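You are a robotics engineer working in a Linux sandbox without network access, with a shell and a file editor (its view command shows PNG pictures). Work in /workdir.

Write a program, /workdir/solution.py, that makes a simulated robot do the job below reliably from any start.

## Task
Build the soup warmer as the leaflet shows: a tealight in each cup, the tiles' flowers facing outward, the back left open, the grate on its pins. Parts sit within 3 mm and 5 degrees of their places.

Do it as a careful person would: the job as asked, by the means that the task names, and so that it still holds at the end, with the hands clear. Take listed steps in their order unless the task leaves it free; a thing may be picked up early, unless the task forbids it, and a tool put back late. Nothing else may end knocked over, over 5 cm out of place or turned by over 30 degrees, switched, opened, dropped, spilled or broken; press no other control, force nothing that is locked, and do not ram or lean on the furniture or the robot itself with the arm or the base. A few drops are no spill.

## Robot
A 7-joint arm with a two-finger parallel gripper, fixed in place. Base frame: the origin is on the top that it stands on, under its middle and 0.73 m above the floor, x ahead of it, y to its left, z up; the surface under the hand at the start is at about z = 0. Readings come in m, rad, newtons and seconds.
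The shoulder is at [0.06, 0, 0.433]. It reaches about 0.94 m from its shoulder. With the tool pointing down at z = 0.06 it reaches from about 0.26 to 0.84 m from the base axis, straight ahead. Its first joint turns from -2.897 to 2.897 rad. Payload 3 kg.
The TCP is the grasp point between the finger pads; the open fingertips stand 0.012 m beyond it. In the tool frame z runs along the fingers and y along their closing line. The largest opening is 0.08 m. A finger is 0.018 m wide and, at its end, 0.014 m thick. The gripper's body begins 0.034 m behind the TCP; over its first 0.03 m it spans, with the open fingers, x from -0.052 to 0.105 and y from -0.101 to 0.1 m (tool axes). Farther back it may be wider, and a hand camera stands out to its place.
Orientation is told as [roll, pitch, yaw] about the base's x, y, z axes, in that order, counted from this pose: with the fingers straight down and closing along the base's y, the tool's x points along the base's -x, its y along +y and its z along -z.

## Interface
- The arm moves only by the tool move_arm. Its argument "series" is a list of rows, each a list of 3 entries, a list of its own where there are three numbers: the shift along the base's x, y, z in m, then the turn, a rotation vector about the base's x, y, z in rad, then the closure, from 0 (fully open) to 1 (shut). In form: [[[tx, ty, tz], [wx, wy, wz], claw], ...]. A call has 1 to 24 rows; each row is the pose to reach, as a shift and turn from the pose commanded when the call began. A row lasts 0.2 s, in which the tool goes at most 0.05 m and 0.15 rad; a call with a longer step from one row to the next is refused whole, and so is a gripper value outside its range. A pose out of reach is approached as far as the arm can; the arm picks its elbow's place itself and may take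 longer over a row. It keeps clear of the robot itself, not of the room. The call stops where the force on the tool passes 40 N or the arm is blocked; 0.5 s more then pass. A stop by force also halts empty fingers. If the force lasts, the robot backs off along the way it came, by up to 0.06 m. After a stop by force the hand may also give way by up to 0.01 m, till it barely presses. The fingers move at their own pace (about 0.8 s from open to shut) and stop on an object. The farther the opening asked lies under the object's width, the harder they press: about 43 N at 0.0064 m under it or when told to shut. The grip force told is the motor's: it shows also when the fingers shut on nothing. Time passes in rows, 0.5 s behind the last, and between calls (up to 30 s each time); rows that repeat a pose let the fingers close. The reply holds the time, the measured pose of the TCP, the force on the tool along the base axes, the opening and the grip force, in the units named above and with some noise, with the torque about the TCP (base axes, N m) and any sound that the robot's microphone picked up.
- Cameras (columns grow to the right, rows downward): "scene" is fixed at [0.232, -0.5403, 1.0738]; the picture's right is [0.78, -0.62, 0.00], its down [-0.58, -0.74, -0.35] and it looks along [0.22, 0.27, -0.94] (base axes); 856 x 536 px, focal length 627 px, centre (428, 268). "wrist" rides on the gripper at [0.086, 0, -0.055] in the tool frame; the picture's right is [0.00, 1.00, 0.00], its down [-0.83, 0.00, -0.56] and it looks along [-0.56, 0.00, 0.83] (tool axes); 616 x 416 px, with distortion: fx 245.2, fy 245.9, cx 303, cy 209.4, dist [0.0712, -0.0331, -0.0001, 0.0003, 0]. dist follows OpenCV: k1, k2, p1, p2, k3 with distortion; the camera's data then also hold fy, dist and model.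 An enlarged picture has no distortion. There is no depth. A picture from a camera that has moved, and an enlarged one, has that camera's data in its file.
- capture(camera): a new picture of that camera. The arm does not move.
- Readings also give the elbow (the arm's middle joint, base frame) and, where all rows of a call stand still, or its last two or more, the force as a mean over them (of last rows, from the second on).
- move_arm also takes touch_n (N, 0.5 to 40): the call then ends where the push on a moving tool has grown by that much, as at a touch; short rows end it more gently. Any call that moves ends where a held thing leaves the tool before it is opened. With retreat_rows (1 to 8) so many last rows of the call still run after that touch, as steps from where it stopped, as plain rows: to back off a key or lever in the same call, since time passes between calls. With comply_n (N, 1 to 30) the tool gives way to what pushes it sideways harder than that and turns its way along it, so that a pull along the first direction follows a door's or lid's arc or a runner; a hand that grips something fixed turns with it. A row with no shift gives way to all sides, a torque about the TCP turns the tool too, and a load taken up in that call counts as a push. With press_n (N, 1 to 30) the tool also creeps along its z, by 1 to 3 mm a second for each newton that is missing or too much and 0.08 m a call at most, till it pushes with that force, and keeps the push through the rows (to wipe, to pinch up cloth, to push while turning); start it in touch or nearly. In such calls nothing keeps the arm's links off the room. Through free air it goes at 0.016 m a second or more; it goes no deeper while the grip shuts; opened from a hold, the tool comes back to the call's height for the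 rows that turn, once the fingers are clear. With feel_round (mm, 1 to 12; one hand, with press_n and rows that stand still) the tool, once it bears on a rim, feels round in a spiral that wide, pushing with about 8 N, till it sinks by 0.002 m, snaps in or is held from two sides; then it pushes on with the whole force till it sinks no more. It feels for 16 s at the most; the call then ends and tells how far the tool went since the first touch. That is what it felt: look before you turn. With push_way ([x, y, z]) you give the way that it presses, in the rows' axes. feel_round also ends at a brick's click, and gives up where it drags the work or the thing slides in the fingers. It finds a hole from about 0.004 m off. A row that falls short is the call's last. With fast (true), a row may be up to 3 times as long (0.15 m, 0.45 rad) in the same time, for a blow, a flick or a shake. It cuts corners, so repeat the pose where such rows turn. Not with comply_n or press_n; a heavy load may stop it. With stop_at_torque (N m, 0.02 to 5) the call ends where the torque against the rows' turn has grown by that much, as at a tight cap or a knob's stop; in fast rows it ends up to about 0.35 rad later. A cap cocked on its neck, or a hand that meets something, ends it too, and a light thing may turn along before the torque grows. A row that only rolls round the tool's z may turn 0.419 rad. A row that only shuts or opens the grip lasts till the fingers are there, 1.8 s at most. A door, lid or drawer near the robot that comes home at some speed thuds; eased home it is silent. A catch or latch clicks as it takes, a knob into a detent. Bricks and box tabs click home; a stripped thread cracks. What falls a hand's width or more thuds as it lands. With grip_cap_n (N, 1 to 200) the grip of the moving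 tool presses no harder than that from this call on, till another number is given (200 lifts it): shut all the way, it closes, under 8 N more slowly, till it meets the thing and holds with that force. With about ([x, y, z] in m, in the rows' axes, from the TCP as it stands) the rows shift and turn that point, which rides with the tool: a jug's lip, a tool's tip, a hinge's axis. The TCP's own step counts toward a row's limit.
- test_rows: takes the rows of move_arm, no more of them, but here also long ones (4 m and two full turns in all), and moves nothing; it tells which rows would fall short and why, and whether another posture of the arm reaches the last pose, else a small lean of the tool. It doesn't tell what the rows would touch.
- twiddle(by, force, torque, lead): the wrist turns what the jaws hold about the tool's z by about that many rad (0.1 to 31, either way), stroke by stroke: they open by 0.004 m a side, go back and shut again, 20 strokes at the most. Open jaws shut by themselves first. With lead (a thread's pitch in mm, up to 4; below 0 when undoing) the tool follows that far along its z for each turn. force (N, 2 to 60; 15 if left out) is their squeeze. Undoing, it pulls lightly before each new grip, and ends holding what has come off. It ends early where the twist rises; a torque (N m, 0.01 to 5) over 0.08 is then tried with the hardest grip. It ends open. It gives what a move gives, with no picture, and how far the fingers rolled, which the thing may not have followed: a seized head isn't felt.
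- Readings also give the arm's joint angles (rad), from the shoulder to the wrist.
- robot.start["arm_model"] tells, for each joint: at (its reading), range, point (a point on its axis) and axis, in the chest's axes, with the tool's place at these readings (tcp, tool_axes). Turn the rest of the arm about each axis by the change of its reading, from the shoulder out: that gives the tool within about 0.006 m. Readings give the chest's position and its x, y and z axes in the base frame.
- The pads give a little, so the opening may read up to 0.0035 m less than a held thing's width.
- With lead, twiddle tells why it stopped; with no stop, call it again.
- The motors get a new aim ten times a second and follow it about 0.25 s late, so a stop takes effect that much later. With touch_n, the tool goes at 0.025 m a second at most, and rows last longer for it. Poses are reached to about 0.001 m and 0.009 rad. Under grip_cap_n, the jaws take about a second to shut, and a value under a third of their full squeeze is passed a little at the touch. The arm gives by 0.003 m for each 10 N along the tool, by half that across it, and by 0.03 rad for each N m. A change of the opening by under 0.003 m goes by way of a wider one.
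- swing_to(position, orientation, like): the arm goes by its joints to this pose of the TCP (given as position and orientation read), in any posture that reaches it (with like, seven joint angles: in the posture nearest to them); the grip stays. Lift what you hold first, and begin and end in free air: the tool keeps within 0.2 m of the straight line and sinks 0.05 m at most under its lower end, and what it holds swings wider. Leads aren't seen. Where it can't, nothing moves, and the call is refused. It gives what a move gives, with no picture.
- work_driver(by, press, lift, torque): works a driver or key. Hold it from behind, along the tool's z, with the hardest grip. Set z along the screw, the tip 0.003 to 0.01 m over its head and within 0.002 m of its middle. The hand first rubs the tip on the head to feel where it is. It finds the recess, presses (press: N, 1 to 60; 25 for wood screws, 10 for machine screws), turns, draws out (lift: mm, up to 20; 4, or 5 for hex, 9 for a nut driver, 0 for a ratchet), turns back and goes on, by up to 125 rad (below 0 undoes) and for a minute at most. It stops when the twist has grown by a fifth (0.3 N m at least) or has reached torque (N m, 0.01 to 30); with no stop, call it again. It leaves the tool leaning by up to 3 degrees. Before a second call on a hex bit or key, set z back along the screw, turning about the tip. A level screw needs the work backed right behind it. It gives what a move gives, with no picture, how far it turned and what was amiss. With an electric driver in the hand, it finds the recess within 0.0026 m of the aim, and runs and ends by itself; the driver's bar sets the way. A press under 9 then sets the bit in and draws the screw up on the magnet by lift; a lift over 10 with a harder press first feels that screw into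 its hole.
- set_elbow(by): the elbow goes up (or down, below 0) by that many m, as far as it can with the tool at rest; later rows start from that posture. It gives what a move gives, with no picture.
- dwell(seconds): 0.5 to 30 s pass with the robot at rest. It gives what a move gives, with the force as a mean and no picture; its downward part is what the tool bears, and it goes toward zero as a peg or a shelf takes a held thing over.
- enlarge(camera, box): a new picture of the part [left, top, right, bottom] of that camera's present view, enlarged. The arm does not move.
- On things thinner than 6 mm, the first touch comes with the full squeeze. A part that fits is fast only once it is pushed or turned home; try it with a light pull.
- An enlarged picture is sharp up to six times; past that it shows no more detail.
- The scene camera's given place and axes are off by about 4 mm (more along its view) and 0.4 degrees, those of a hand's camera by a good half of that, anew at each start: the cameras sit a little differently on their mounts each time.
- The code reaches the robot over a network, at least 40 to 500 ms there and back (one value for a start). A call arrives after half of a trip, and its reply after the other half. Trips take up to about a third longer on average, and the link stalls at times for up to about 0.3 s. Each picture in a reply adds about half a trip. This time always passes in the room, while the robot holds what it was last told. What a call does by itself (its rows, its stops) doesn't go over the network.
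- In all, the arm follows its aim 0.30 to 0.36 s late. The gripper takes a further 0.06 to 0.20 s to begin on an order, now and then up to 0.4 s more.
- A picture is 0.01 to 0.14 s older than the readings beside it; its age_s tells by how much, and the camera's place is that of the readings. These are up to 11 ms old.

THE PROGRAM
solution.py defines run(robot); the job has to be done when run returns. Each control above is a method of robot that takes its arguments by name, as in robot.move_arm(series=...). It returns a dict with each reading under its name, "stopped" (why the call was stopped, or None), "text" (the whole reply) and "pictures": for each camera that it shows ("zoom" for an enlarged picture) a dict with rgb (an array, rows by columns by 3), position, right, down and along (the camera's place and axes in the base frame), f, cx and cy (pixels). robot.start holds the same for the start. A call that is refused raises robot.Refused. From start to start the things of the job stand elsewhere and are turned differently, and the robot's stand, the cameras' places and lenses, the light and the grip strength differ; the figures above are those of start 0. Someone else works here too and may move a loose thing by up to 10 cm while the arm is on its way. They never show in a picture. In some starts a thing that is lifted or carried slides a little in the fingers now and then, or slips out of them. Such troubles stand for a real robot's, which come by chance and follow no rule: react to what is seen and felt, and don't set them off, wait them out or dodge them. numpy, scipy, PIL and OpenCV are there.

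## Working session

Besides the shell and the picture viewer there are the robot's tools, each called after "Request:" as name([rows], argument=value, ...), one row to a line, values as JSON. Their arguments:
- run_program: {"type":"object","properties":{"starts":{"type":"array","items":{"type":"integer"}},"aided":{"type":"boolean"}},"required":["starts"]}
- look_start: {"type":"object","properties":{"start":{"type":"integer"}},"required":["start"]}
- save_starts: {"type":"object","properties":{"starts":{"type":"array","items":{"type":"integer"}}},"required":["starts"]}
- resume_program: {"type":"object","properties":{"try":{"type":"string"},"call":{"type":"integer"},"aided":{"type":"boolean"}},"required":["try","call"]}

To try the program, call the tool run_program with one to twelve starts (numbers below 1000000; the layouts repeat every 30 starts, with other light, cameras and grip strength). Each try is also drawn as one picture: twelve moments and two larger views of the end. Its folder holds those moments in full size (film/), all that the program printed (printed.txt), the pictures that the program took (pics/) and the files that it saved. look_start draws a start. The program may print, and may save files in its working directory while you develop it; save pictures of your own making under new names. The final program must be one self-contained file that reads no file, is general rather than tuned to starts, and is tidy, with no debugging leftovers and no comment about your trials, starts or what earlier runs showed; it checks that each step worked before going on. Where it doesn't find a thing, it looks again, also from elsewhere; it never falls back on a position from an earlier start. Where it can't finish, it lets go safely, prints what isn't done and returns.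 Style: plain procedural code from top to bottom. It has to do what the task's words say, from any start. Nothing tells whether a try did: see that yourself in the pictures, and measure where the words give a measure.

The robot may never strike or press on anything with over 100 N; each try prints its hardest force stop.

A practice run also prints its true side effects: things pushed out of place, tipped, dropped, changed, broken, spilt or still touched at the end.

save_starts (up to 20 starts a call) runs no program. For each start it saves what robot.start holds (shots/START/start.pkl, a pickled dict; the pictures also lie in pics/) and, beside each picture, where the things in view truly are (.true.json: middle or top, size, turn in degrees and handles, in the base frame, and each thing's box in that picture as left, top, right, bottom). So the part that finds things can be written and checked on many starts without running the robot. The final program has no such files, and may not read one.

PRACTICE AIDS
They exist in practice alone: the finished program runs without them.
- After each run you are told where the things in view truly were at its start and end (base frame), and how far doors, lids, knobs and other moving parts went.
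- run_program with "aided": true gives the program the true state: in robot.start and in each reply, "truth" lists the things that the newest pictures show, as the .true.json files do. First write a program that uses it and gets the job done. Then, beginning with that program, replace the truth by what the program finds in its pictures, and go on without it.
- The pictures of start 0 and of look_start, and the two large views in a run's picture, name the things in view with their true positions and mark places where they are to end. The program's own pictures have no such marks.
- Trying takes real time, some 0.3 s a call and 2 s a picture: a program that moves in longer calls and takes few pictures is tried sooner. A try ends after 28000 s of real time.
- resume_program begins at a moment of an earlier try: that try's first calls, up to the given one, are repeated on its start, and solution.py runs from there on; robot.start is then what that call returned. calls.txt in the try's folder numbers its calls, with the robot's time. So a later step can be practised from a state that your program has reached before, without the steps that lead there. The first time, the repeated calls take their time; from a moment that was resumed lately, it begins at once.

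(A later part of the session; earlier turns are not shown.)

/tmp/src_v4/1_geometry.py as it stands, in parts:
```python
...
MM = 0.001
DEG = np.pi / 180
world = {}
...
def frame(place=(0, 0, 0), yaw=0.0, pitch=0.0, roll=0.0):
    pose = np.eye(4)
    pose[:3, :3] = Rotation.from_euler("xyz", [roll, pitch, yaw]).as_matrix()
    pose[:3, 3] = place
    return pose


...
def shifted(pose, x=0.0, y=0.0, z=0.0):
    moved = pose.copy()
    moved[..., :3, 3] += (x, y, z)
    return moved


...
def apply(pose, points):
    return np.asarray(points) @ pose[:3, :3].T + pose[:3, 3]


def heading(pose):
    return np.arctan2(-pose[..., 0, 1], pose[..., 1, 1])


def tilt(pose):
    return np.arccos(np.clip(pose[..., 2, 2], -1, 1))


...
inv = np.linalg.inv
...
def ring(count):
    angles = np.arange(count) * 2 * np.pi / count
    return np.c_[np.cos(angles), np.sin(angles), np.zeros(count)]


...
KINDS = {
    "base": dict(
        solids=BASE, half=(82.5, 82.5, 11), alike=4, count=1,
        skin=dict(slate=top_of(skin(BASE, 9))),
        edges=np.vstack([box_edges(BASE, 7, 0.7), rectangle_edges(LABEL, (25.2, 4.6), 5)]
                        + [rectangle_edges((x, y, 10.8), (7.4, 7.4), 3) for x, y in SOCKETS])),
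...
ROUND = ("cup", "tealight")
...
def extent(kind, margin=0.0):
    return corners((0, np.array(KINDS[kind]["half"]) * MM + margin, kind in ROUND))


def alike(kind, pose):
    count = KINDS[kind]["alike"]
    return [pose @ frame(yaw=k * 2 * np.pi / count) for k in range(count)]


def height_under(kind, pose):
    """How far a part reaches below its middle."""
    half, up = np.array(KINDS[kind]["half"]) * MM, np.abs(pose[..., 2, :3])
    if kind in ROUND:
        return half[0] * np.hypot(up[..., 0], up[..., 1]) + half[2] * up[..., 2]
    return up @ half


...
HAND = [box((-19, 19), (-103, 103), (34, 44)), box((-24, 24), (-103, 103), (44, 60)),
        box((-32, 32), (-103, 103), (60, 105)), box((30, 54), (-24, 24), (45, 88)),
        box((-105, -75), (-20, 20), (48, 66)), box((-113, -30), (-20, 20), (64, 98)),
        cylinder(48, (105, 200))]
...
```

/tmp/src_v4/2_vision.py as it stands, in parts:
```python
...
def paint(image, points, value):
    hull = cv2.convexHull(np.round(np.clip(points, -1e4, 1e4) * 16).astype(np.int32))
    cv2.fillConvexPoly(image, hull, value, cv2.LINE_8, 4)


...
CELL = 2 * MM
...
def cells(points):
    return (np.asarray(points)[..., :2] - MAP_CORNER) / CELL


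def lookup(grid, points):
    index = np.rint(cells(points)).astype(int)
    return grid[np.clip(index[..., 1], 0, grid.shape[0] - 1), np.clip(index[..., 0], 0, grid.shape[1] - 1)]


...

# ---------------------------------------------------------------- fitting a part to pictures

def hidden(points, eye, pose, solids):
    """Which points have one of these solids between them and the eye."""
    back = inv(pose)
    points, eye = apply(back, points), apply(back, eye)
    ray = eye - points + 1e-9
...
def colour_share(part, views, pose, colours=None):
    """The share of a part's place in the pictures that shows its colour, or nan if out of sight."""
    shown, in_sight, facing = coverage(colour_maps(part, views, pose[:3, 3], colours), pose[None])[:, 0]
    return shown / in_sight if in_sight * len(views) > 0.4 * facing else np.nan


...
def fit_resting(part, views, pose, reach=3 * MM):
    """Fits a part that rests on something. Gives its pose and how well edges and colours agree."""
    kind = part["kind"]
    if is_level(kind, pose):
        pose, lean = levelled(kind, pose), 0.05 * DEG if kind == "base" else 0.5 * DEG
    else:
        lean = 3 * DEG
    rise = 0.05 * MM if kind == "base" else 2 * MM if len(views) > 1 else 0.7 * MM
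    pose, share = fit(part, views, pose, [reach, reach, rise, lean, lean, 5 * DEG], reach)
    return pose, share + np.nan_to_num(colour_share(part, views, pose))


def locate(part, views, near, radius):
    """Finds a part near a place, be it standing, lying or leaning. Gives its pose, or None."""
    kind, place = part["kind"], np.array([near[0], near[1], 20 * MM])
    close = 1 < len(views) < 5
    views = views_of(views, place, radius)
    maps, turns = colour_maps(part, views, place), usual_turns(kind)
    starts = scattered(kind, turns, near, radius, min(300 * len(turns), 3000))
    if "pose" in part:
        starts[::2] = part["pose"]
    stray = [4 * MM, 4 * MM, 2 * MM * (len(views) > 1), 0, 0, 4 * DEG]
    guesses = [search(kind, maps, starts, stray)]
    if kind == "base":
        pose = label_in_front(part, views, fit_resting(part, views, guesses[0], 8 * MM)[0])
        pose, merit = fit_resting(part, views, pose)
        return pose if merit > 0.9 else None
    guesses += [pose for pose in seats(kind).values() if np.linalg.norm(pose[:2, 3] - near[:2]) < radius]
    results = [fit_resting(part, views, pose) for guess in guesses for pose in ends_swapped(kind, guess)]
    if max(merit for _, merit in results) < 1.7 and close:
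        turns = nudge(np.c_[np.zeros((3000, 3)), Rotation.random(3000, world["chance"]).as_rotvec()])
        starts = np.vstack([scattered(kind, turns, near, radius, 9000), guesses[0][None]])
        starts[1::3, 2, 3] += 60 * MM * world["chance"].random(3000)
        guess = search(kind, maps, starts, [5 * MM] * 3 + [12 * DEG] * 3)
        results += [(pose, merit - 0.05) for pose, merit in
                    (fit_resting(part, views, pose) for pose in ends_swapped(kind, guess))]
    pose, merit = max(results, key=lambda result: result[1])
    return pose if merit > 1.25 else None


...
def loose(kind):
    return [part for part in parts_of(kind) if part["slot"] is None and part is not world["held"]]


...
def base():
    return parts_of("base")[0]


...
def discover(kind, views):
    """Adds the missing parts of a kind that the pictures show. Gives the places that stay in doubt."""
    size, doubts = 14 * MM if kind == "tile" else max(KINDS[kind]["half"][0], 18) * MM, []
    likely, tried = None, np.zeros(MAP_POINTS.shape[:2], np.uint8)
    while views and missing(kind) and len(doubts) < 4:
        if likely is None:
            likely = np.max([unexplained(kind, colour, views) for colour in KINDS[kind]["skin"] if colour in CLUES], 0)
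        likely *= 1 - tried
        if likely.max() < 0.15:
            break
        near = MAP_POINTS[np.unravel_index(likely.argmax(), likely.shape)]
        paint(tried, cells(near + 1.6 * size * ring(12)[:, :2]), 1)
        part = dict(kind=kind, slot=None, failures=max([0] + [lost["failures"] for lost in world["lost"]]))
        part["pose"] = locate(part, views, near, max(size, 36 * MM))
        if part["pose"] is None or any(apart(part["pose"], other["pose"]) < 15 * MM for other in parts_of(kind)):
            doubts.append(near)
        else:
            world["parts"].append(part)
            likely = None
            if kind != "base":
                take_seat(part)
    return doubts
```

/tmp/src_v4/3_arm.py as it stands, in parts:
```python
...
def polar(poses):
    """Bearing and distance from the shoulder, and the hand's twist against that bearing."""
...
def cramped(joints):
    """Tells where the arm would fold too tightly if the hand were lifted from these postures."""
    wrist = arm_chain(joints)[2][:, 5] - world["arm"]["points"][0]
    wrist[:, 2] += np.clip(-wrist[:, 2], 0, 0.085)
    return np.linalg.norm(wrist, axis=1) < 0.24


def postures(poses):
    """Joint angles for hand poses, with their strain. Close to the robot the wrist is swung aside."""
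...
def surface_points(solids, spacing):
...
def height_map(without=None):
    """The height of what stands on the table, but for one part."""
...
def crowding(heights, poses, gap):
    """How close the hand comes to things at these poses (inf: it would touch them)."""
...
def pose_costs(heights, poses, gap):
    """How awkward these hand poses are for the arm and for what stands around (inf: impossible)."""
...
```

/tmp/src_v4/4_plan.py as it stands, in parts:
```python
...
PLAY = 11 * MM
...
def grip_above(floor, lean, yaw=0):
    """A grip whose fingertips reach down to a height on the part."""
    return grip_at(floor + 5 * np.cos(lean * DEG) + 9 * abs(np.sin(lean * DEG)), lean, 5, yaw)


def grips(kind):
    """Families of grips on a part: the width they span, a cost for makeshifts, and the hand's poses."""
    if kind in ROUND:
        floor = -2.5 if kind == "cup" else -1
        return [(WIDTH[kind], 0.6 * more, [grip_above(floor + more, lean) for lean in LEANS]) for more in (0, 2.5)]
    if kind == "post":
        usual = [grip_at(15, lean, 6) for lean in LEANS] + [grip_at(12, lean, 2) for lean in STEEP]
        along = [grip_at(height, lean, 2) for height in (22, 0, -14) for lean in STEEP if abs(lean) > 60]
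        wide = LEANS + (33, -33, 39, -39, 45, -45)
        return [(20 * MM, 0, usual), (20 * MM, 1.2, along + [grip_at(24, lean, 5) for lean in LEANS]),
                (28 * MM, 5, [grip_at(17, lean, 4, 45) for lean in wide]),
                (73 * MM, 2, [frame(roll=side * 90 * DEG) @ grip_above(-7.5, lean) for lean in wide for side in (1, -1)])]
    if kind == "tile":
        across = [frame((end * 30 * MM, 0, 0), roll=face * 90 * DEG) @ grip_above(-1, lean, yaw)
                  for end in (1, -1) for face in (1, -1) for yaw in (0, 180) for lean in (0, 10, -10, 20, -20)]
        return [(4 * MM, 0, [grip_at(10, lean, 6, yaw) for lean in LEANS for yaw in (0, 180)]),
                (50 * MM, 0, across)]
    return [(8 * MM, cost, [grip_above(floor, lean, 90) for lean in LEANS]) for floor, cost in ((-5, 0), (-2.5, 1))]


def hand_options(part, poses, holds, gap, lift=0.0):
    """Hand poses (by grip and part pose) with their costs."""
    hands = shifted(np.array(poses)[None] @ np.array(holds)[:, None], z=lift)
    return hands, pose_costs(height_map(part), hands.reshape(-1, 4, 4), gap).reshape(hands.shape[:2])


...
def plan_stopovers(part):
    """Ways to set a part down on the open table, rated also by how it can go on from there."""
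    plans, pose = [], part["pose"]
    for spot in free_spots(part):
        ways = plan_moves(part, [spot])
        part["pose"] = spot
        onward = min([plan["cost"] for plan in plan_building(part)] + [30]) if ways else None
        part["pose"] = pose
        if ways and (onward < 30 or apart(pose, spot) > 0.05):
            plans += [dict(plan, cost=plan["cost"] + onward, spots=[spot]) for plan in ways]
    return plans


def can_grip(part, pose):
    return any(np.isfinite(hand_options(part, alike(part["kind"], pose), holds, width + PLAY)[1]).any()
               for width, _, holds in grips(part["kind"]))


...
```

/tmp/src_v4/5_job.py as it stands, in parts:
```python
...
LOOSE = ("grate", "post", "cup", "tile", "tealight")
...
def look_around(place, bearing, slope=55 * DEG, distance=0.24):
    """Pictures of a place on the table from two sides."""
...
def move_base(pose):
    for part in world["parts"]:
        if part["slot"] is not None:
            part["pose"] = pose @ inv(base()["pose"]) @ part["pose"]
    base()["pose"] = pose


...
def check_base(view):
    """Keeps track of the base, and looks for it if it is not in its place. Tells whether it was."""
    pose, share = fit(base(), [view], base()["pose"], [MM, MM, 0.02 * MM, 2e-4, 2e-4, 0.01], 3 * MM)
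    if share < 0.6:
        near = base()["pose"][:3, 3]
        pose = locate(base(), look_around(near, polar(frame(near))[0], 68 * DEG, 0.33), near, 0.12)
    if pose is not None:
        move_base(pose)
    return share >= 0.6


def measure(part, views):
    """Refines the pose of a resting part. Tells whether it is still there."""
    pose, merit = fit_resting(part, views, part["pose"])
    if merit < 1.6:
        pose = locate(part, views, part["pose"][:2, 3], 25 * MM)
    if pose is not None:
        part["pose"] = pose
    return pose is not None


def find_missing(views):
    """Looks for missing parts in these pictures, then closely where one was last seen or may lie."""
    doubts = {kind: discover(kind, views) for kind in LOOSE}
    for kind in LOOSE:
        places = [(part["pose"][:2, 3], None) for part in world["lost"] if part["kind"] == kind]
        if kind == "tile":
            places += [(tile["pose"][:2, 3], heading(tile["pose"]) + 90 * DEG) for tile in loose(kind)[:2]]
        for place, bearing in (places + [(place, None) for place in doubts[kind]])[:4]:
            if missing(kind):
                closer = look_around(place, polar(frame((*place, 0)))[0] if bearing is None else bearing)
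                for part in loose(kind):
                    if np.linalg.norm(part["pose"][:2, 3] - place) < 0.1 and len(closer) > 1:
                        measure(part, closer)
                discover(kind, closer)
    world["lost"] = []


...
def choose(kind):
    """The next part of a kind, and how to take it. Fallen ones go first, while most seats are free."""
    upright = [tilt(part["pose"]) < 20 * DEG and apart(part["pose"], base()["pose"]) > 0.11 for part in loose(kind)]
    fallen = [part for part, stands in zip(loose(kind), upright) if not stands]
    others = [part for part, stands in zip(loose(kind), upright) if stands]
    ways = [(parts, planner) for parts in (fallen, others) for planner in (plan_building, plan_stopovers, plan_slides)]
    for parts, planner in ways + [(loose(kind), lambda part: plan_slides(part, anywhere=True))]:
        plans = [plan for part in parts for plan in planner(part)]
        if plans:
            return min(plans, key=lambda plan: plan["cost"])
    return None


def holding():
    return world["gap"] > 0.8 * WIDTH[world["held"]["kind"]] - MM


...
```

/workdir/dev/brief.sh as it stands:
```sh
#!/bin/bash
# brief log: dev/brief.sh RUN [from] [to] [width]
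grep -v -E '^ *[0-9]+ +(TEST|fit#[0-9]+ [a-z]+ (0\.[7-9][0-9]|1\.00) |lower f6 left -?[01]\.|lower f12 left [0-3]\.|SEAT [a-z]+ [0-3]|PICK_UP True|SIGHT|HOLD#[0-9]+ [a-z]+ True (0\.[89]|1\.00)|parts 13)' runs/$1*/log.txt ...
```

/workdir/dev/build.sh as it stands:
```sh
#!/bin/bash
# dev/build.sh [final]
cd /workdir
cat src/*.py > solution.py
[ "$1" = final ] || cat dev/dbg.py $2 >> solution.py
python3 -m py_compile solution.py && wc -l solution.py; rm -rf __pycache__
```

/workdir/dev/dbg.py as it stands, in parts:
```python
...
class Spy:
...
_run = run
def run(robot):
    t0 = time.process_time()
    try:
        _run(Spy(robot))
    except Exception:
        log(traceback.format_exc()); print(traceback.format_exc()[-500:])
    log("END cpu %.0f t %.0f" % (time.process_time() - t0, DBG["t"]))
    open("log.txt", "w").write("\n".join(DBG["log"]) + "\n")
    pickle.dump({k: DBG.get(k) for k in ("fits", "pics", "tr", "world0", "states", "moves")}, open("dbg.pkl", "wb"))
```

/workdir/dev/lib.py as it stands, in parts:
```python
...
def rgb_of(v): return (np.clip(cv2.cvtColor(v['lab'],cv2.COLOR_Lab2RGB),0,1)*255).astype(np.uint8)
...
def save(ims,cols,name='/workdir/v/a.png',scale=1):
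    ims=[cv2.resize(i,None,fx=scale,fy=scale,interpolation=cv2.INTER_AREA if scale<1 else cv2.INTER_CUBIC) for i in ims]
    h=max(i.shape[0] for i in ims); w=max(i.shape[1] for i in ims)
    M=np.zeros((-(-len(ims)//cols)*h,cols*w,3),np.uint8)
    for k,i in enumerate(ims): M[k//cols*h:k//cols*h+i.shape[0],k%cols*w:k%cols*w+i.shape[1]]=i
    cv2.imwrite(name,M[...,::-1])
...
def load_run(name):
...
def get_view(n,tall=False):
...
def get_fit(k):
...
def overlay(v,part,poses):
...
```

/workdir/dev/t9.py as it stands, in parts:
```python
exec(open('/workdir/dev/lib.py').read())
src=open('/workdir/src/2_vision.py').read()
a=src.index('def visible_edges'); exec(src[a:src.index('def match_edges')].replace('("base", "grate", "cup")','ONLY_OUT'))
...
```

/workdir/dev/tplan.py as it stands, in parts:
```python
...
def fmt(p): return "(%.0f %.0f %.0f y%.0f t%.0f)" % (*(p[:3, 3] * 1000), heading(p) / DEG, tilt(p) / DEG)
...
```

```bash
cd /workdir && dev/brief.sh 013_start77 0 500 170 | grep -v -E "fit#" | awk '$1>=190' | head -60
```

```text
193 LOSE tile (656.3 444.7 32.5 y1.4 t0.2)
193 LOSE tile (655.8 397.6 34.2 y0.1 t0.1)
207 LOOK_AROUND [656.33 444.69]
211 DISCOVER tile [209, 211] ['(655.2 442.5 34.8 y-0.0 t0.2)E(0.2 -0.5 1.8 y-0 t0)', '(655.1 396.2 35.2 y-0.0 t0.1)E(0.1 -0.8 2.2 y-0 t0)'] doubts []
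211 CHOOSE tile cost 0.2 part (655.2 442.5 34.8 y-0.0 t0.2) hand (655.2 442.5 50.8 y180.0 t0.2) -> (379.9 235.7 65.4 y-179.9 t0.0) 
213 LOSE tile (655.2 350.1 35.5 y-0.1 t0.3)
213 DISCOVER tile [213] ['(380.8 93.0 24.8 y-66.4 t0.0)E(-274.2 -258.0 -8.2 y-66 t0)'] doubts []
225 MOVE {'touch_n': 12} z65.0 F [-0.4, 0.2, 0.7] gap 0.0034 stopped in row 13: touch
225 lower f12 left 4.4 off [-0.8 0.47] 0.6
227 CHOOSE tile cost 0.1 part (655.1 396.2 35.2 y-0.0 t0.1) hand (655.0 396.2 51.2 y-0.0 t0.1) -> (445.5 299.1 65.5 y90.0 t0.0) 
229 LOSE tile (655.1 396.2 35.2 y-0.0 t0.1)
229 PICK_UP False gap 14.7
229 LOOK_AROUND [655.08 396.17]
233 DISCOVER tile [231, 233] ['(654.8 395.5 35.4 y0.1 t0.1)E(-0.2 -0.5 2.4 y0 t0)'] doubts []
233 CHOOSE tile cost 0.1 part (654.8 395.5 35.4 y0.1 t0.1) hand (654.8 395.6 51.4 y0.1 t0.1) -> (445.5 299.1 65.5 y90.0 t0.0) 
247 MOVE {'touch_n': 12} z64.9 F [-1.0, 1.5, 9.5] gap 0.0038 
247 lower f12 left 4.6 off [0.44 0.33] 0.4
249 CHOOSE tile cost 0.3 part (380.8 93.0 24.8 y-66.4 t0.0) hand (380.8 93.0 40.8 y113.6 t0.0) -> (315.2 299.1 65.4 y89.9 t0.0) 
251 LOSE tile (380.8 93.0 24.8 y-66.4 t0.0)
251 PICK_UP False gap 14.4
251 LOOK_AROUND [380.82 93. ]
255 DISCOVER tile [253, 255] ['(659.5 352.4 33.0 y-0.3 t0.1)E(4.5 2.4 0.0 y-0 t0)'] doubts []
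255 CHOOSE tile cost 0.1 part (659.5 352.4 33.0 y-0.3 t0.1) hand (659.5 352.4 49.0 y179.7 t0.1) -> (315.2 299.1 65.4 y89.9 t0.0) 
257 PICK_UP False gap 14.4
257 CHOOSE tile cost 0.1 part (651.1 349.4 32.4 y0.2 t0.2) hand (651.0 349.4 48.4 y-179.8 t0.2) -> (315.2 299.1 65.4 y89.9 t0.0) 
267 SET_DOWN
271 MOVE {'touch_n': 4} z41.4 F [0.5, 0.4, -0.2] gap 0.0038 stopped in row 13: touch
271 lower f4 left 24.6 off [0.1 0.7] 0.1
272 CHOOSE tile cost 2.3 part (560.1 45.3 25.4 y-175.5 t0.5) hand (560.2 45.2 41.4 y4.5 t0.5) -> (315.1 299.2 65.4 y90.0 t0.0) 
274 LOSE tile (560.1 45.3 25.4 y-175.5 t0.5)
274 DISCOVER tile [274] [] doubts [[0.54, 0.02], [0.52, 0.02], [0.57, 0.02]]
274 PICK_UP False gap 14.5
274 LOOK_AROUND [560.07 45.34]
279 DISCOVER tile [276, 279] ['(550.2 15.2 4.2 y-169.6 t89.2)E(0.2 -0.8 2.2 y5 t90)'] doubts []
279 CHOOSE tile cost 14.0 part (550.2 15.2 4.2 y-169.6 t89.2) hand (582.5 18.1 17.6 y-175.1 t19.9) -> (569.2 23.7 91.9 y46.6 t70.0) SPOT
288 LOSE tile (549.9 15.3 4.1 y-81.4 t90.0)
288 PICK_UP False gap 15.0
288 LOOK_AROUND [549.85 15.33]
293 DISCOVER tile [291, 293] ['(548.1 21.6 4.5 y-171.6 t90.7)E(0.1 -0.4 2.5 y-1 t90)'] doubts []
293 CHOOSE tile cost 18.6 part (548.1 21.6 4.5 y-171.6 t90.7) hand (580.0 26.9 17.9 y-171.0 t20.0) -> (550.2 27.1 91.9 y137.0 t70.0) SPOT
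302 LOSE tile (547.8 21.8 4.4 y-71.3 t90.0)
302 PICK_UP False gap 15.3
302 LOOK_AROUND [547.82 21.76]
307 DISCOVER tile [305, 307] ['(548.0 21.9 4.6 y97.9 t90.0)E(0.0 -0.1 2.6 y-91 t90)'] doubts []
307 CHOOSE tile cost 22.0 part (548.0 21.9 4.6 y97.9 t90.0) hand (580.0 27.0 17.9 y-171.0 t20.1) -> (550.2 27.1 91.9 y137.0 t70.0) SPOT
316 LOSE tile (547.7 21.6 4.3 y-55.7 t89.9)
316 PICK_UP False gap 14.8
316 LOOK_AROUND [547.75 21.62]
321 DISCOVER tile [319, 321] ['(547.9 21.8 4.8 y174.9 t89.2)E(0.9 -0.2 2.8 y-14 t90)'] doubts []
321 CHOOSE tile cost 26.0 part (547.9 21.8 4.8 y174.9 t89.2) hand (578.7 26.9 17.1 y-170.9 t10.2) -> (568.4 27.1 90.7 y47.0 t80.0) SPOT
329 SET_DOWN
331 REFUSED swing_to {'position': [0.567805249585307, 0.026384735141412288, 0.23979864878806967], 'orientation': [1.0547118733938987e-15, 1.3962634015954638, 0.8211757315
335 HOLD#140 tile True 0.67 [-2.88 -0.35 -8.57] [-0.06 19.37 0.21] E(9.3 8.9 -4.3 y-91 t90)
339 HOLD#141 tile True 0.70 [ 0.29 -0.04 0.54] [ 0.03 -0.62 0.01] E(10.2 9.9 0.0 y-91 t90)
340 MOVE {'touch_n': 4} z95.7 F [0.3, -0.4, -0.3] gap 0.0491 stopped in row 19: touch
340 lower f4 left 15.4 off [-0.3 -0.4] 0.1
341 CHOOSE tile cost 15.7 part (560.5 17.9 59.6 y136.7 t89.9) hand (549.3 28.4 62.2 y136.7 t63.9) -> (315.1 301.9 64.8 y-90.0 t26.0) 
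343 LOSE tile (560.5 17.9 59.6 y136.7 t89.9)
343 PICK_UP False gap 59.8
343 LOOK_AROUND [560.48 17.9 ]
```

```bash
cd /workdir && grep -E "^ *(1[0-9]|2[0-9]) " runs/013_start77/log.txt | grep -E "mount|parts" | cut -c1-700; awk '$1>=249 && $1<=274' runs/013_start77/log.txt | cut -c1-170 | head -60
```

```text
 23 mount [-1.00 2.55 6.13 | 0.0 0.1 -0.1]
 23 parts 13 baE(0.4 -0.8 2.4 y0 t0) grE(0.8 0.3 -0.2 y0 t0) poE(0.5 -0.7 2.1 y-0 t90) poE(0.6 -0.7 2.7 y1 t0) poE(1.1 -0.8 0.9 y0 t0) poE(0.2 -1.3 1.0 y2 t0) cuE(1.8 -0.9 2.8 y0 t14) cuE(1.5 0.7 2.0 y0 t0) tiE(1.3 1.7 -0.5 y1 t0) tiE(0.8 0.6 1.2 y0 t0) tiE(0.8 -0.0 1.8 y-0 t0) teE(0.9 -1.1 2.5 y0 t0) teE(0.5 -0.9 2.3 y0 t0)
249   fit#103 tile 0.98 [-0.33 0.07 -0.37 | -0.2 0.8 -0.4] E(0.1 -0.3 2.1 y-0 t0)
249 SEAT tile 1
249 CHOOSE tile cost 0.3 part (380.8 93.0 24.8 y-66.4 t0.0) hand (380.8 93.0 40.8 y113.6 t0.0) -> (315.2 299.1 65.4 y89.9 t0.0)  t518 [ 0.62  0.45  0.04  2.41 -0.04  0.28
251   LOSE tile (380.8 93.0 24.8 y-66.4 t0.0)
251  SIGHT False gap 14.4
251 PICK_UP False gap 14.4
251 LOOK_AROUND [380.82  93.  ]
255 DISCOVER tile [253, 255] ['(659.5 352.4 33.0 y-0.3 t0.1)E(4.5 2.4 0.0 y-0 t0)'] doubts []
255 CHOOSE tile cost 0.1 part (659.5 352.4 33.0 y-0.3 t0.1) hand (659.5 352.4 49.0 y179.7 t0.1) -> (315.2 299.1 65.4 y89.9 t0.0)  t529 [ 0.38 -0.01 -0.14  2.91 -0.24  0.3
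257    fit#106 tile 0.41 [-1.56 1.36 0.02 | -0.0 0.0 0.5] E(3.0 3.7 0.0 y0 t0)
257    fit#107 tile 0.93 [1.98 0.15 -0.58 | -0.0 -0.2 0.2] E(-3.9 -0.6 -0.6 y0 t0)
257  SIGHT False gap 14.4
257 PICK_UP False gap 14.4
257 CHOOSE tile cost 0.1 part (651.1 349.4 32.4 y0.2 t0.2) hand (651.0 349.4 48.4 y-179.8 t0.2) -> (315.2 299.1 65.4 y89.9 t0.0)  t535 [ 0.52  0.85  0.02  1.57 -0.03  0.7
259    fit#108 tile 0.83 [3.18 0.14 0.72 | -0.0 0.3 0.0] E(-0.8 -0.4 0.1 y0 t0)
259    fit#109 tile 0.83 [-0.85 0.26 0.03 | -0.0 0.0 0.1] E(-7.1 -0.4 -0.6 y0 t0)
261    fit#110 tile 0.81 [-0.12 -0.17 -0.80 | 0.0 -0.1 -0.0] E(-7.3 -0.6 -1.4 y0 t0)
261    fit#111 tile 0.82 [-2.48 0.01 -1.71 | 0.0 -0.2 0.2] E(-10.9 -0.6 -3.2 y0 t0)
261    fit#112 tile 0.71 [-1.72 -0.01 -1.31 | -0.1 -1.4 -0.1] E(-11.0 -0.6 2.7 y0 t0)
262  lower f6 left -0.8 off [-0.87 -0.99] 0.4
263 PICK_UP True gap 3.8
266  fit#113 base 0.99 [-0.04 0.22 -0.00 | -0.0 0.0 0.1] E(0.1 -0.7 2.4 y0 t0)
267 HOLD#114 tile True 0.94 [ 1.08 -0.45  9.09] [ 0.27 -5.92  0.01] E(0.2 10.8 4.8 y-0 t0)
267 SET_DOWN
270  HOLD#115 tile True 0.85 [ 1.52 -0.1  -0.09] [ 0.06  0.34 -0.2 ] E(13.8 0.4 4.2 y-0 t6)
271   MOVE {'touch_n': 4} z41.4 F [0.5, 0.4, -0.2] T [0.03, -0.05, -0.02] gap 0.0038 stopped in row 13: touch
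271  lower f4 left 24.6 off [0.1 0.7] 0.1
272 CHOOSE tile cost 2.3 part (560.1 45.3 25.4 y-175.5 t0.5) hand (560.2 45.2 41.4 y4.5 t0.5) -> (315.1 299.2 65.4 y90.0 t0.0)  t564 [ 0.08  0.53  0.01  2.28 -0.01  0.44 
274   LOSE tile (560.1 45.3 25.4 y-175.5 t0.5)
274   DISCOVER tile [274] [] doubts [[0.54, 0.02], [0.52, 0.02], [0.57, 0.02]]
274  SIGHT False gap 14.5
274 PICK_UP False gap 14.5
274 LOOK_AROUND [560.07  45.34]
```

```bash
cd /workdir && cat > dev/t11.py <<'EOF'
exec(open('/workdir/dev/lib.py').read())
load_run(sys.argv[1])
ims=[]
for k in sys.argv[2:]:
    part,V,F=get_fit(int(k))
    for v in V[-1:]:
        ims.append(overlay(v,part,[F['out'][0],F['pose']]))
save(ims,2)
EOF
python3 dev/t11.py 013_start77 109 112 114 115
```

```text
(no output)
```

View /workdir/v/a.png

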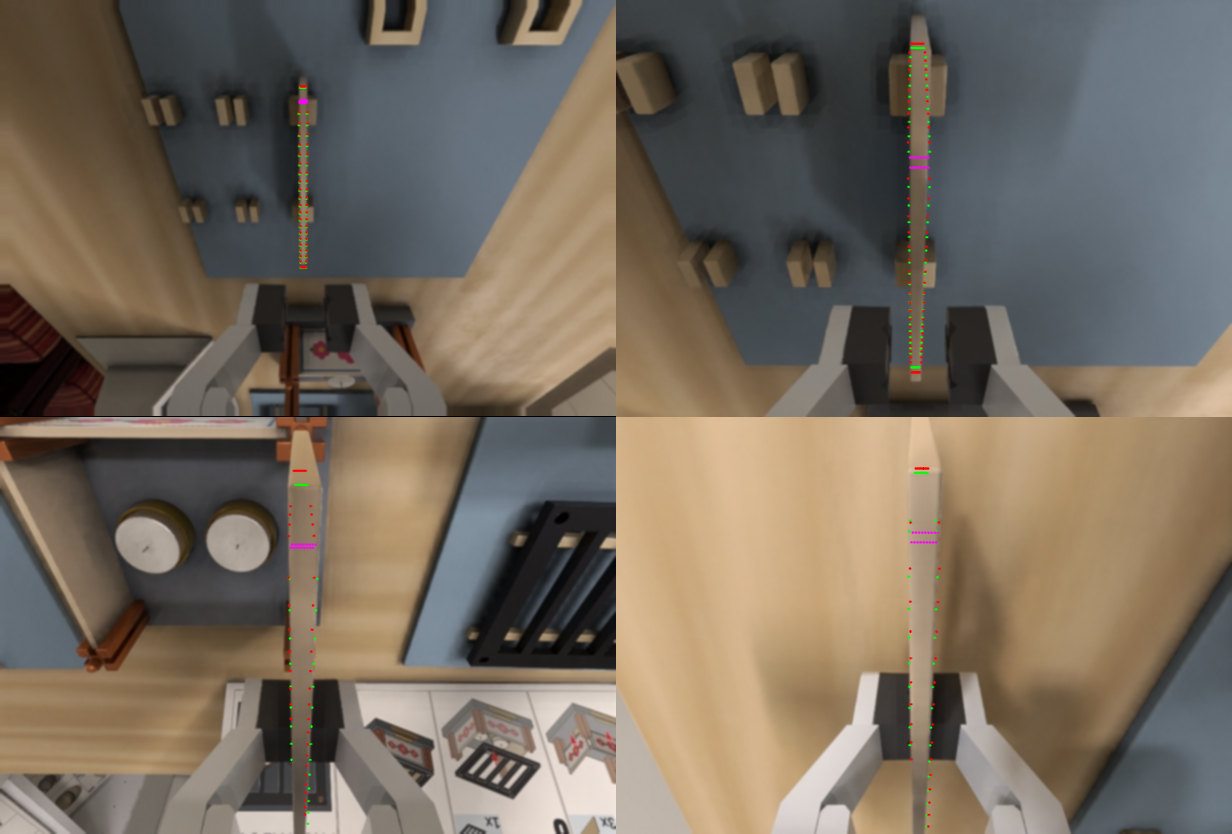

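```bash
cd /workdir && cat > /tmp/a.py <<'EOF'
exec(open('/workdir/dev/lib.py').read())
load_run('013_start77')
ims=[]
part,V,F=get_fit(140); ims.append(overlay(V[0],part,[F['out'][0],F['pose']]))
part,V,F=get_fit(141); ims.append(overlay(V[0],part,[F['out'][0],F['pose']]))
v=get_view(213); ims.append(overlay(v,dict(kind='tile'),[frame((.3808,.093,.0248),-66.4*DEG)]))
ims.append(rgb_of(get_view(343)))
save(ims,2)
EOF
python3 /tmp/a.py
```

```text
(no output)
```

View /workdir/v/a.png

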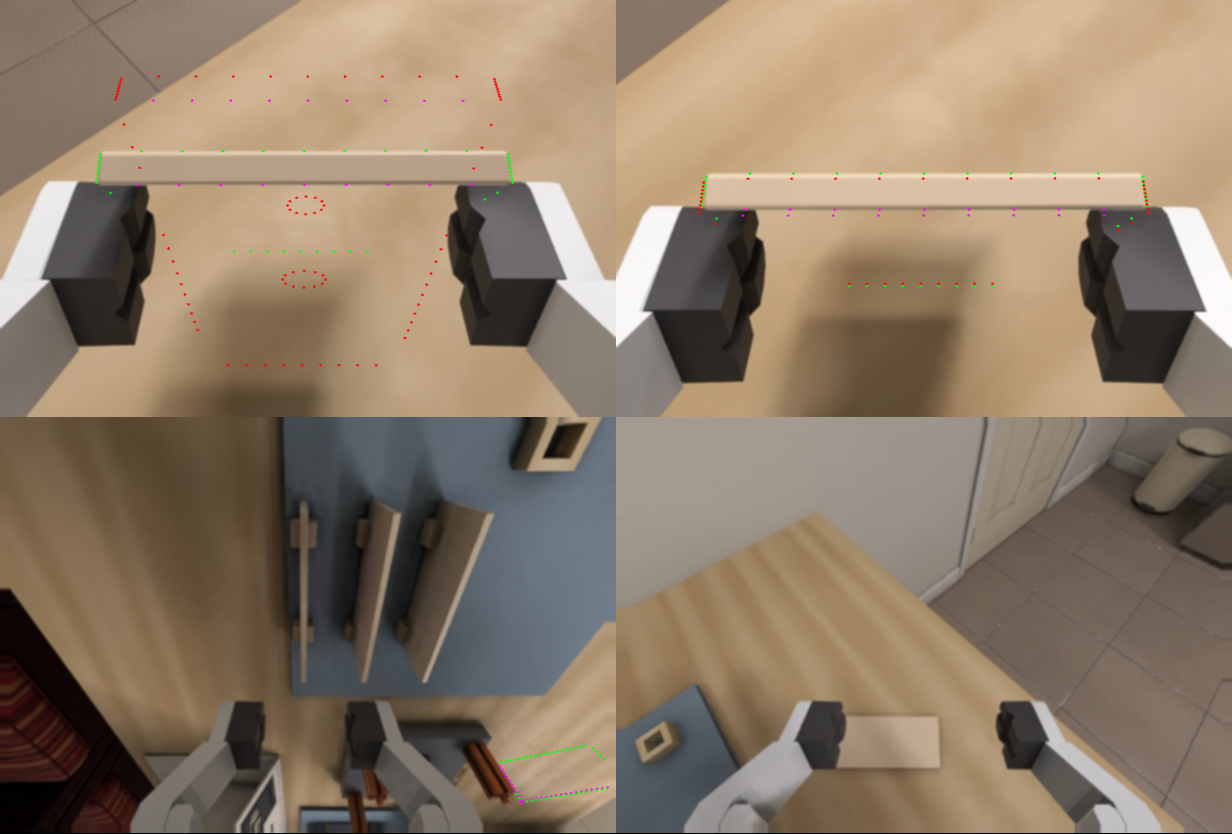

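```bash
cd /workdir && python3 - <<'EOF'
s=open('src/2_vision.py').read()
s=s.replace("""    stray = [4 * MM, 4 * MM, 2 * MM * (len(views) > 1), 0, 0, 4 * DEG]""","""    stray = [4 * MM, 4 * MM, 2 * MM * (len(views) > 1 and kind != "base"), 0, 0, 4 * DEG]""")
s=s.replace("""    return pose, share + np.nan_to_num(colour_share(part, views, pose))""","""    return pose, share + min(np.nan_to_num(colour_share(part, views, pose)), share + 0.2)""")
open('src/2_vision.py','w').write(s)
EOF
cat > dev/t12.py <<'EOF'
exec(open('/workdir/dev/tplan.py').read().split("if __name__")[0])
load_run(sys.argv[1])
S=[s for s in D['states'] if s[0]=='choose' and s[1]==int(sys.argv[2])][0]
world['parts']=S[4]; world['hand']=S[3]; kind=S[2]
part=[p for p in loose(kind) if tilt(p['pose'])>.3][0]; print(fmt(part['pose']),part['failures'])
H=height_map(part)
for width,mk,holds in grips(kind):
    hands=(np.array(alike(kind,part['pose']))[None]@np.array(holds)[:,None]).reshape(-1,4,4)
    c=crowding(H,hands,width+PLAY); live=np.isfinite(c)
    print(width,mk,len(hands),live.sum())
    if live.any():
        j,s=postures(hands[live]); pc=pose_costs(H,hands[live],width+PLAY)
        outline = hands[live, :2, :3] @ surface_points(HAND, 60 * MM).T + hands[live, :2, 3:]
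        column = np.linalg.norm(outline - world["arm"]["points"][0, :2, None], axis=1).min(1)
        for h,a,b,cc,q,col in list(zip(hands[live],s,pc,c[live],j,column))[:14]: print('  yaw %.0f tilt %.0f crowd %.1f strain %.1f cost %.1f col %.3f'%(heading(h)/DEG,tilt(h)/DEG,cc,a,b,col),np.round(q,2), cramped(q[None]))
for f in (plan_building,plan_stopovers,plan_slides): print(f.__name__,[(round(p['cost'],1),p.get('slide',np.zeros(3))[:2]*1000) for p in f(part)])
im=cv2.applyColorMap(np.clip(H*2500,0,255).astype(np.uint8),cv2.COLORMAP_JET)[...,::-1].copy(); paint(im,cells(apply(part['pose'],extent(kind))),(255,255,255))
c=cells(part['pose'][:3,3]).astype(int); save([im[c[1]-120:c[1]+120,c[0]-120:c[0]+160][::-1]],1,scale=2.5)
EOF
grep -m2 "CHOOSE post" runs/013_start70/log.txt | cut -c1-170; python3 dev/t12.py 013_start70 108 | cut -c1-200
```

```text
 95 CHOOSE post cost 8.8 part (266.6 -90.3 9.8 y-126.2 t90.0) hand (265.5 -91.0 34.8 y30.0 t32.0) -> (241.4 -84.5 34.8 y30.0 t32.0) SLIDE t202 [-0.57  0.27  0.04  2.76 -0
108 CHOOSE post cost 8.7 part (243.6 -84.3 9.3 y-126.0 t90.0) hand (242.7 -83.5 34.3 y-40.0 t32.0) -> (210.8 -115.3 34.3 y-40.0 t32.0) SLIDE t248 [-0.75 -0.09 -0.05  2.91
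(244 -84 9 y-126 t90) 1
0.02 0 100 0
0.02 1.2 132 0
0.028 5 60 0
0.073 2 120 3
  yaw 144 tilt 0 crowd 0.8 strain inf cost inf col 0.145 [-0.4  0.9  0.   3.  -0.  -0.6 -2.9] [ True]
  yaw 144 tilt 6 crowd 0.8 strain inf cost inf col 0.151 [-0.5  0.8  0.   2.9  0.  -0.5 -3. ] [ True]
  yaw -36 tilt 19 crowd 0.8 strain inf cost inf col 0.116 [-0.6  0.7  0.1  2.9  0.  -0.1  0.1] [ True]
plan_building []
plan_stopovers []
plan_slides [(np.float64(8.8), array([-31.8, -31.8]))]
```

View /workdir/v/a.png

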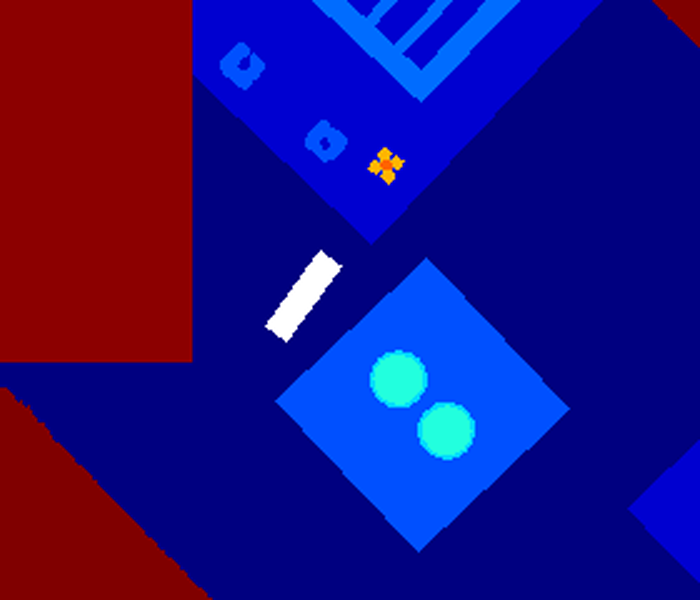

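```bash
cd /workdir && python3 - <<'EOF'
s=open('src/4_plan.py').read()
a=s.index("def can_grip(")
s=s[:a]+'''def grip_costs(part, poses):
    """For each of these poses of a part, the cost of the easiest grip on it."""
    ends = [end for pose in poses for end in alike(part["kind"], pose)]
    costs = [makeshift + hand_options(part, ends, holds, width + PLAY)[1].min(0)
             for width, makeshift, holds in grips(part["kind"])]
    return np.min(costs, axis=0).reshape(len(poses), -1).min(1)


def plan_slides(part):
    """Ways to slide a low part under the closed fingertips to where it is easier to grip."""
    kind, pose, heights = part["kind"], part["pose"], height_map(part)
    half = height_under(kind, pose)
    free = (heights < pose[2, 3] - half + 4 * MM).astype(np.uint8)
    room = cv2.distanceTransform(free, cv2.DIST_L2, 5) * CELL
    body = apply(pose, 0.9 * surface_points(KINDS[kind]["solids"], 6 * MM))
    shifts = np.vstack([length * MM * ring(24) for length in (13, 25, 45, 70)])
    paths = shifts[:, None] * np.linspace(0.1, 1, 10)[:, None]
    level = np.ptp(lookup(world["ground"], pose[:3, 3] + paths), axis=1) == 0
    shifts = shifts[level & (lookup(room, body + paths[:, :, None]).min((1, 2)) > 0)]
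    top = pose[:3, 3] + [0, 0, half]
    hands = np.array([frame(top, yaw * DEG, lean * DEG) @ frame((-9 * MM * np.sign(lean), 0, 12 * MM))
                      for yaw in range(0, 360, 10) for lean in (0, 10, -10, 17, -17, 24, -24, 32, -32, 40, 46, 52, 58)])
    starts = pose_costs(heights, hands, 0) + part["failures"] * (2 + world["chance"].random(len(hands)))
    hands, starts = hands[np.isfinite(starts)], starts[np.isfinite(starts)]
    if half > 15 * MM or not len(shifts) or not len(hands):
        return []
    ends, plans = np.array([shifted(pose, *shift) for shift in shifts]), []
    cramp = 100 * (0.3 * np.abs(polar(ends)[1] - 0.5) - np.minimum(lookup(room, body + shifts[:, None]).min(1), 0.06))
    onward = np.minimum(grip_costs(part, ends), 40) + 0.3 * cramp
    for way in np.argsort(onward)[:10]:
        costs = (starts + pose_costs(heights, shifted(hands, *shifts[way]), 0)) / 2
        hand = hands[costs.argmin()]
        plans.append(dict(cost=6 + costs.min() + onward[way], part=part, grip=inv(pose) @ hand, slide=shifts[way],
                          place=shifted(hand, *shifts[way])))
    return [plan for plan in plans if np.isfinite(plan["cost"])]
'''
s=s.replace('''cost=plan["cost"] + onward, spots''','''cost=2 + plan["cost"] + onward, spots''')
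open('src/4_plan.py','w').write(s)

s=open('src/5_job.py').read()
a=s.index("    ways = [(parts, planner)"); b=s.index("def holding")
s=s[:a]+'''    for parts in (fallen, others):
        plans = []
        for planner, good_enough in ((plan_building, 7), (plan_stopovers, 14), (plan_slides, np.inf)):
            plans += [plan for part in parts for plan in planner(part)]
            if any(plan["cost"] < good_enough for plan in plans):
                return min(plans, key=lambda plan: plan["cost"])
    return None


'''+s[b:]
s=s.replace('''    for kind in LOOSE:
        for part in loose(kind):
            if colour_share(part, [view], part["pose"], ["wood", "blue"]) > 0.55:''','''    for kind in ("grate", "post", *ROUND):
        for part in loose(kind):
            if colour_share(part, [view], part["pose"], ["wood", "blue"]) > 0.7:''')
s=s.replace('''    pose, merit = fit_resting(part, views, part["pose"])
    if merit < 1.6:
        pose = locate(part, views, part["pose"][:2, 3], 25 * MM)
    if pose is not None:
        part["pose"] = pose
    return pose is not None
''','''    pose, merit = fit_resting(part, views, part["pose"])
    if merit < 1.6:
        other, other_merit = locate(part, views, part["pose"][:2, 3], 25 * MM)
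        if other_merit > merit + 0.2:
            pose, merit = other, other_merit
    if merit > FOUND:
        part["pose"] = pose
    return merit > FOUND
''')
s=s.replace('''    if share < 0.6:
        near = base()["pose"][:3, 3]
        pose = locate(base(), look_around(near, polar(frame(near))[0], 68 * DEG, 0.33), near, 0.12)
    if pose is not None:
        move_base(pose)
    return share >= 0.6''','''    in_place, merit = share > 0.6, np.inf
    if not in_place:
        near = base()["pose"][:3, 3]
        pose, merit = locate(base(), look_around(near, polar(frame(near))[0], 68 * DEG, 0.33), near, 0.12)
    if merit > FOUND:
        move_base(pose)
    return in_place''')
open('src/5_job.py','w').write(s)

s=open('src/2_vision.py').read()
s=s.replace('''    """Finds a part near a place, be it standing, lying or leaning. Gives its pose, or None."""''','''    """The best pose for a part near a place, be it standing, lying or leaning, and its merit."""''')
s=s.replace('''        pose, merit = fit_resting(part, views, pose)
        return pose if merit > 0.9 else None''','''        pose, merit = fit_resting(part, views, pose)
        return pose, merit + 0.35''')
s=s.replace('''    pose, merit = max(results, key=lambda result: result[1])
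    return pose if merit > 1.25 else None''','''    return max(results, key=lambda result: result[1])''')
s=s.replace('''        part["pose"] = locate(part, views, near, max(size, 36 * MM))
        if part["pose"] is None or any(''','''        part["pose"], merit = locate(part, views, near, max(size, 36 * MM))
        if merit < FOUND or any(''')
s=s.replace('''# ---------------------------------------------------------------- fitting a part to pictures
''','''# ---------------------------------------------------------------- fitting a part to pictures

# A part counts as found where the shares of its outline and of its colour that show add up to this.
FOUND = 1.25

''')
open('src/2_vision.py','w').write(s)

s=open('src/3_arm.py').read()
print(s[:200])
s=open('src/1_geometry.py').read()
EOF
grep -n "cramped\|column" src/*.py
```

```text
# ---------------------------------------------------------------- the arm

def learn_arm(start):
    model, chest = start["arm_model"], np.array(start["chest position"])
    hand = frame(chest + mo
src/1_geometry.py:114:    columns = np.broadcast_arrays(points, tangents, first, second)
src/1_geometry.py:115:    return np.c_[np.hstack(columns), np.full(len(points), bevel * MM)]
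src/2_vision.py:79:    """The image's values at these pixels (rows by columns by 2), 0 outside it."""
src/3_arm.py:57:def cramped(joints):
src/3_arm.py:70:    tight = cramped(joints) | (joints[:, 3] > 2.9)
src/3_arm.py:71:    strain[cramped(joints)] = np.inf
src/3_arm.py:75:        better = (other_strain + 1 < strain[tight]) & ~cramped(other)
src/3_arm.py:175:        column = np.linalg.norm(outline - world["arm"]["points"][0, :2, None], axis=1).min(1)
src/3_arm.py:176:        cost[live] += np.where((room > 70 * MM) & (column > 0.125), strain, np.inf)
```

```bash
cd /workdir && python3 - <<'EOF'
s=open('src/3_arm.py').read()
s=s.replace('''    strain[cramped(joints)] = np.inf
''','''    strain += 7 * cramped(joints)
''')
s=s.replace('''np.where((room > 70 * MM) & (column > 0.125), strain, np.inf)''','''np.where((room > 70 * MM) & (column > 0.1), strain + 7 * (column < 0.125), np.inf)''')
open('src/3_arm.py','w').write(s)
s=open('src/4_plan.py').read()
s=s.replace('''        across = [frame((end * 30 * MM, 0, 0), roll=face * 90 * DEG) @ grip_above(-1, lean, yaw)
                  for end in (1, -1) for face in (1, -1) for yaw in (0, 180) for lean in (0, 10, -10, 20, -20)]''','''        across = [frame(roll=face * 90 * DEG) @ grip_above(-1, lean, yaw)
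                  for face in (1, -1) for yaw in (0, 180) for lean in (12, 20, 28)]''')
open('src/4_plan.py','w').write(s)
EOF
python3 dev/t12.py 013_start70 95 | cut -c1-400 | tail -3; ONLY=post python3 dev/tworld.py 10:-126 17:-103 24:-149 19:-13 | cut -c1-400
```

```text
plan_building []
plan_stopovers []
plan_slides [(np.float64(13.9), array([-45.,   0.])), (np.float64(15.2), array([-49.5, -49.5])), (np.float64(15.7), array([-24.1,   6.5])), (np.float64(20.8), array([-43.5,  11.6])), (np.float64(20.7), array([-21.7, -12.5])), (np.float64(21.0), array([-24.1,  -6.5])), (np.float64(21.1), array([-25.,   0.])), (np.float64(21.7), array([-39. , -22.5])), (np.float64(21.0), array([-11.3,  -6.5])), (np.
10 po11.2 t32/32 SLIDE[22.5 39. ] | po8.7 t26/26 SPOT | po3.5 t20/70 | po0.0 t0/0 | po0.9 t19/19 | po1.6 t26/26 40s
17 po0.0 t0/0 | po0.8 t6/6 | po1.3 t19/19 | po12.2 t52/52 SLIDE[ 67.6 -18.1] | po9.3 t33/33 SPOT | po3.6 t26/64 38s
24 po11.8 t40/40 SLIDE[70.  0.] | po10.0 t39/39 SPOT | po3.6 t26/64 | po0.0 t0/0 | po0.2 t0/0 | po1.7 t35/35 31s
19 po8.3 t24/24 SLIDE[67.6 18.1] | po3.3 t42/48 | po0.4 t12/12 | po0.5 t12/12 | po1.2 t26/26 33s
```

Request:
save_starts(starts=[77,46])

```text
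shots/77: start.pkl, pics/000_scene.true.json, pics/000_wrist.true.json
shots/46: start.pkl, pics/000_scene.true.json, pics/000_wrist.true.json
```

```bash
cd /workdir && sed -n 270,276p runs/013_start77/calls.txt | cut -c1-150; grep -n "" runs/012_start46/log.txt | awk '$2>=200 && $2<=222' | cut -c1-160 | head -20
```

```text
270 558.3 s enlarge
271 561.6 s move_arm
272 564.5 s move_arm
273 566.2 s swing_to
274 566.2 s capture
275 569.8 s swing_to
276 569.9 s capture
```

```bash
cd /workdir && python3 - <<'EOF'
s=open('dev/dbg.py').read()
s=s.replace('''def run(robot):
    t0 = time.process_time()
    try:
        _run(Spy(robot))''','''def run(robot):
    t0 = time.process_time()
    try:
        spy = Spy(robot)
        if "arm_model" not in robot.start or "wrist" not in robot.start.get("pictures", {}):
            spy.start = dict(robot.dwell(seconds=0.5), arm_model=robot.start.get("arm_model") or ARM_MODEL, pictures=robot.capture(camera="wrist")["pictures"])
        _run(spy)''')
import pickle
st=pickle.load(open('shots/77/start.pkl','rb')); st2=pickle.load(open('shots/46/start.pkl','rb'))
print(st['arm_model']['point'][:3],st2['arm_model']['point'][:3],st['chest position'],st2['chest position'])
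s+="ARM_MODEL = %r\n"%(st['arm_model'],)
open('dev/dbg.py','w').write(s)
EOF
dev/build.sh; awk '$1>=205 && $1<=225' runs/012_start46/log.txt | cut -c1-150 | head; sed -n 205,222p runs/012_start46/calls.txt | tr '\n' ';'
```

```text
[[0.06, 0.0, 0.0], [0.06, 0.0, 0.0], [0.0962, 0.0173, 0.3135]] [[0.06, 0.0, 0.0], [0.06, 0.0, 0.0], [0.0192, 0.0667, 0.3062]] [-0.0001, 0.0001, 0.4328] [0.0, -0.0001, 0.433]
1723 solution.py
205 HOLD#110 tile True 0.98 [ 0.76 -0.21 -0.13] [-0.06  0.26  0.2 ] E(0.2 -0.4 -0.1 y0 t0)
206  lower f6 left 0.2 off [-0.17 -0.39] 0.3
207  HOLD#111 tile True 0.99 [-0.07 -0.01  0.17] [-0.04 -0.01 -0.02] E(0.6 -0.5 -0.4 y-0 t0)
209  lower f12 left 1.3 off [-0.63 -0.64] 0.3
211   fit#112 tile 1.00 [0.02 -0.28 -0.08 | 0.5 -0.4 -0.2] E(0.4 0.1 -0.1 y-0 t0)
211 SEAT tile 0
211 CHOOSE tile cost 0.3 part (780.0 -288.5 32.8 y-44.8 t0.0) hand (779.5 -288.1 48.7 y-44.8 t6.0) -> (562.1 -208.9 63.0 y45.1 t6.0)  t461 [-0.44  0.4
213    fit#113 tile 1.00 [-0.34 1.40 0.06 | -0.0 -0.1 0.0] E(0.7 -0.3 -0.2 y0 t0)
215    fit#114 tile 0.99 [0.10 0.10 0.01 | 0.0 -0.1 -0.0] E(0.9 -0.3 -0.2 y0 t0)
216  lower f6 left -0.8 off [ 0.43 -1.2 ] 0.4
205 446.0 s enlarge;206 448.9 s move_arm;207 449.1 s enlarge;208 454.9 s move_arm;209 458.1 s move_arm;210 461.1 s move_arm;211 461.3 s enlarge;212 465.7 s swing_to;213 465.9 s capture;214 467.8 s move_arm;215 467.9 s enlarge;216 471.2 s move_arm;217 472.9 s move_arm;218 474.9 s move_arm;219 475.8 s swing_to;220 478.8 s move_arm;221 481.0 s swing_to;222 481.2 s capture;
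```

Request:
resume_program(try="013_start77", call=274, aided=true)

```text
start 77: the program ran to its end; ended at 629 s after 43 calls; force stops 0; side effects: none; picture: runs/015_start77/film.png
truly, at the start (base frame, m): warmer base middle [0.38, 0.3, 0.011], turned 0.0 degrees; candle cup middle [0.539, 0.088, 0.009], turned -120.0 degrees; tealight middle [0.444, 0.161, 0.008], turned 83.0 degrees; candle cup middle [0.646, 0.16, 0.014], turned 119.0 degrees; tealight middle [0.682, 0.283, 0.016], turned -23.0 degrees; grooved post middle [0.816, 0.152, 0.037], turned -178.0 degrees; grooved post middle [0.688, 0.481, 0.037], turned 133.0 degrees; grooved post middle [0.171, 0.12, 0.01], turned 167.0 degrees; grooved post middle [0.268, 0.146, 0.037], turned 69.0 degrees; flowered tile middle [0.655, 0.351, 0.033], turned 0.0 degrees; flowered tile middle [0.655, 0.397, 0.033], turned 0.0 degrees; flowered tile middle [0.655, 0.443, 0.033], turned 0.0 degrees; pot grate middle [0.085, 0.355, 0.021], turned -2.0 degrees; parts board middle [0.655, 0.315, 0.011], turned 0.0 degrees
truly, at the end (base frame, m): warmer base middle [0.38, 0.3, 0.011], turned 0.0 degrees; candle cup middle [0.352, 0.299, 0.026], turned -83.0 degrees; tealight middle [0.408, 0.3, 0.035], turned 99.0 degrees; candle cup middle [0.408, 0.3, 0.026], turned -137.0 degrees; tealight middle [0.353, 0.299, 0.035], turned 3.0 degrees; grooved post middle [0.445, 0.235, 0.048], turned -180.0 degrees; grooved post middle [0.315, 0.235, 0.048], turned 0.0 degrees; grooved post middle [0.174, 0.116, 0.01], turned 166.0 degrees; grooved post middle [0.445, 0.365, 0.048], turned 91.0 degrees; flowered tile middle [0.546, 0.044, 0.025], turned -175.0 degrees; flowered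 tile middle [0.445, 0.299, 0.047], turned 90.0 degrees; flowered tile middle [0.38, 0.234, 0.047], turned 0.0 degrees; pot grate middle [0.085, 0.355, 0.021], turned -2.0 degrees; parts board middle [0.655, 0.313, 0.011], turned 0.0 degrees
Nothing is done: the base was not found.
```

```bash
cd /workdir && ls runs | tail -4; cut -c1-200 runs/015_start77/log.txt | head -40
```

```text
013_start77
013_start79
013_start84
015_start77
  0  SURVEY
 15  SURVEY
 29  SURVEY
 43 mount [0.00 0.00 0.00 | 0.0 0.0 0.0]
 43 parts 0 
 43 END cpu 16 t 629
```

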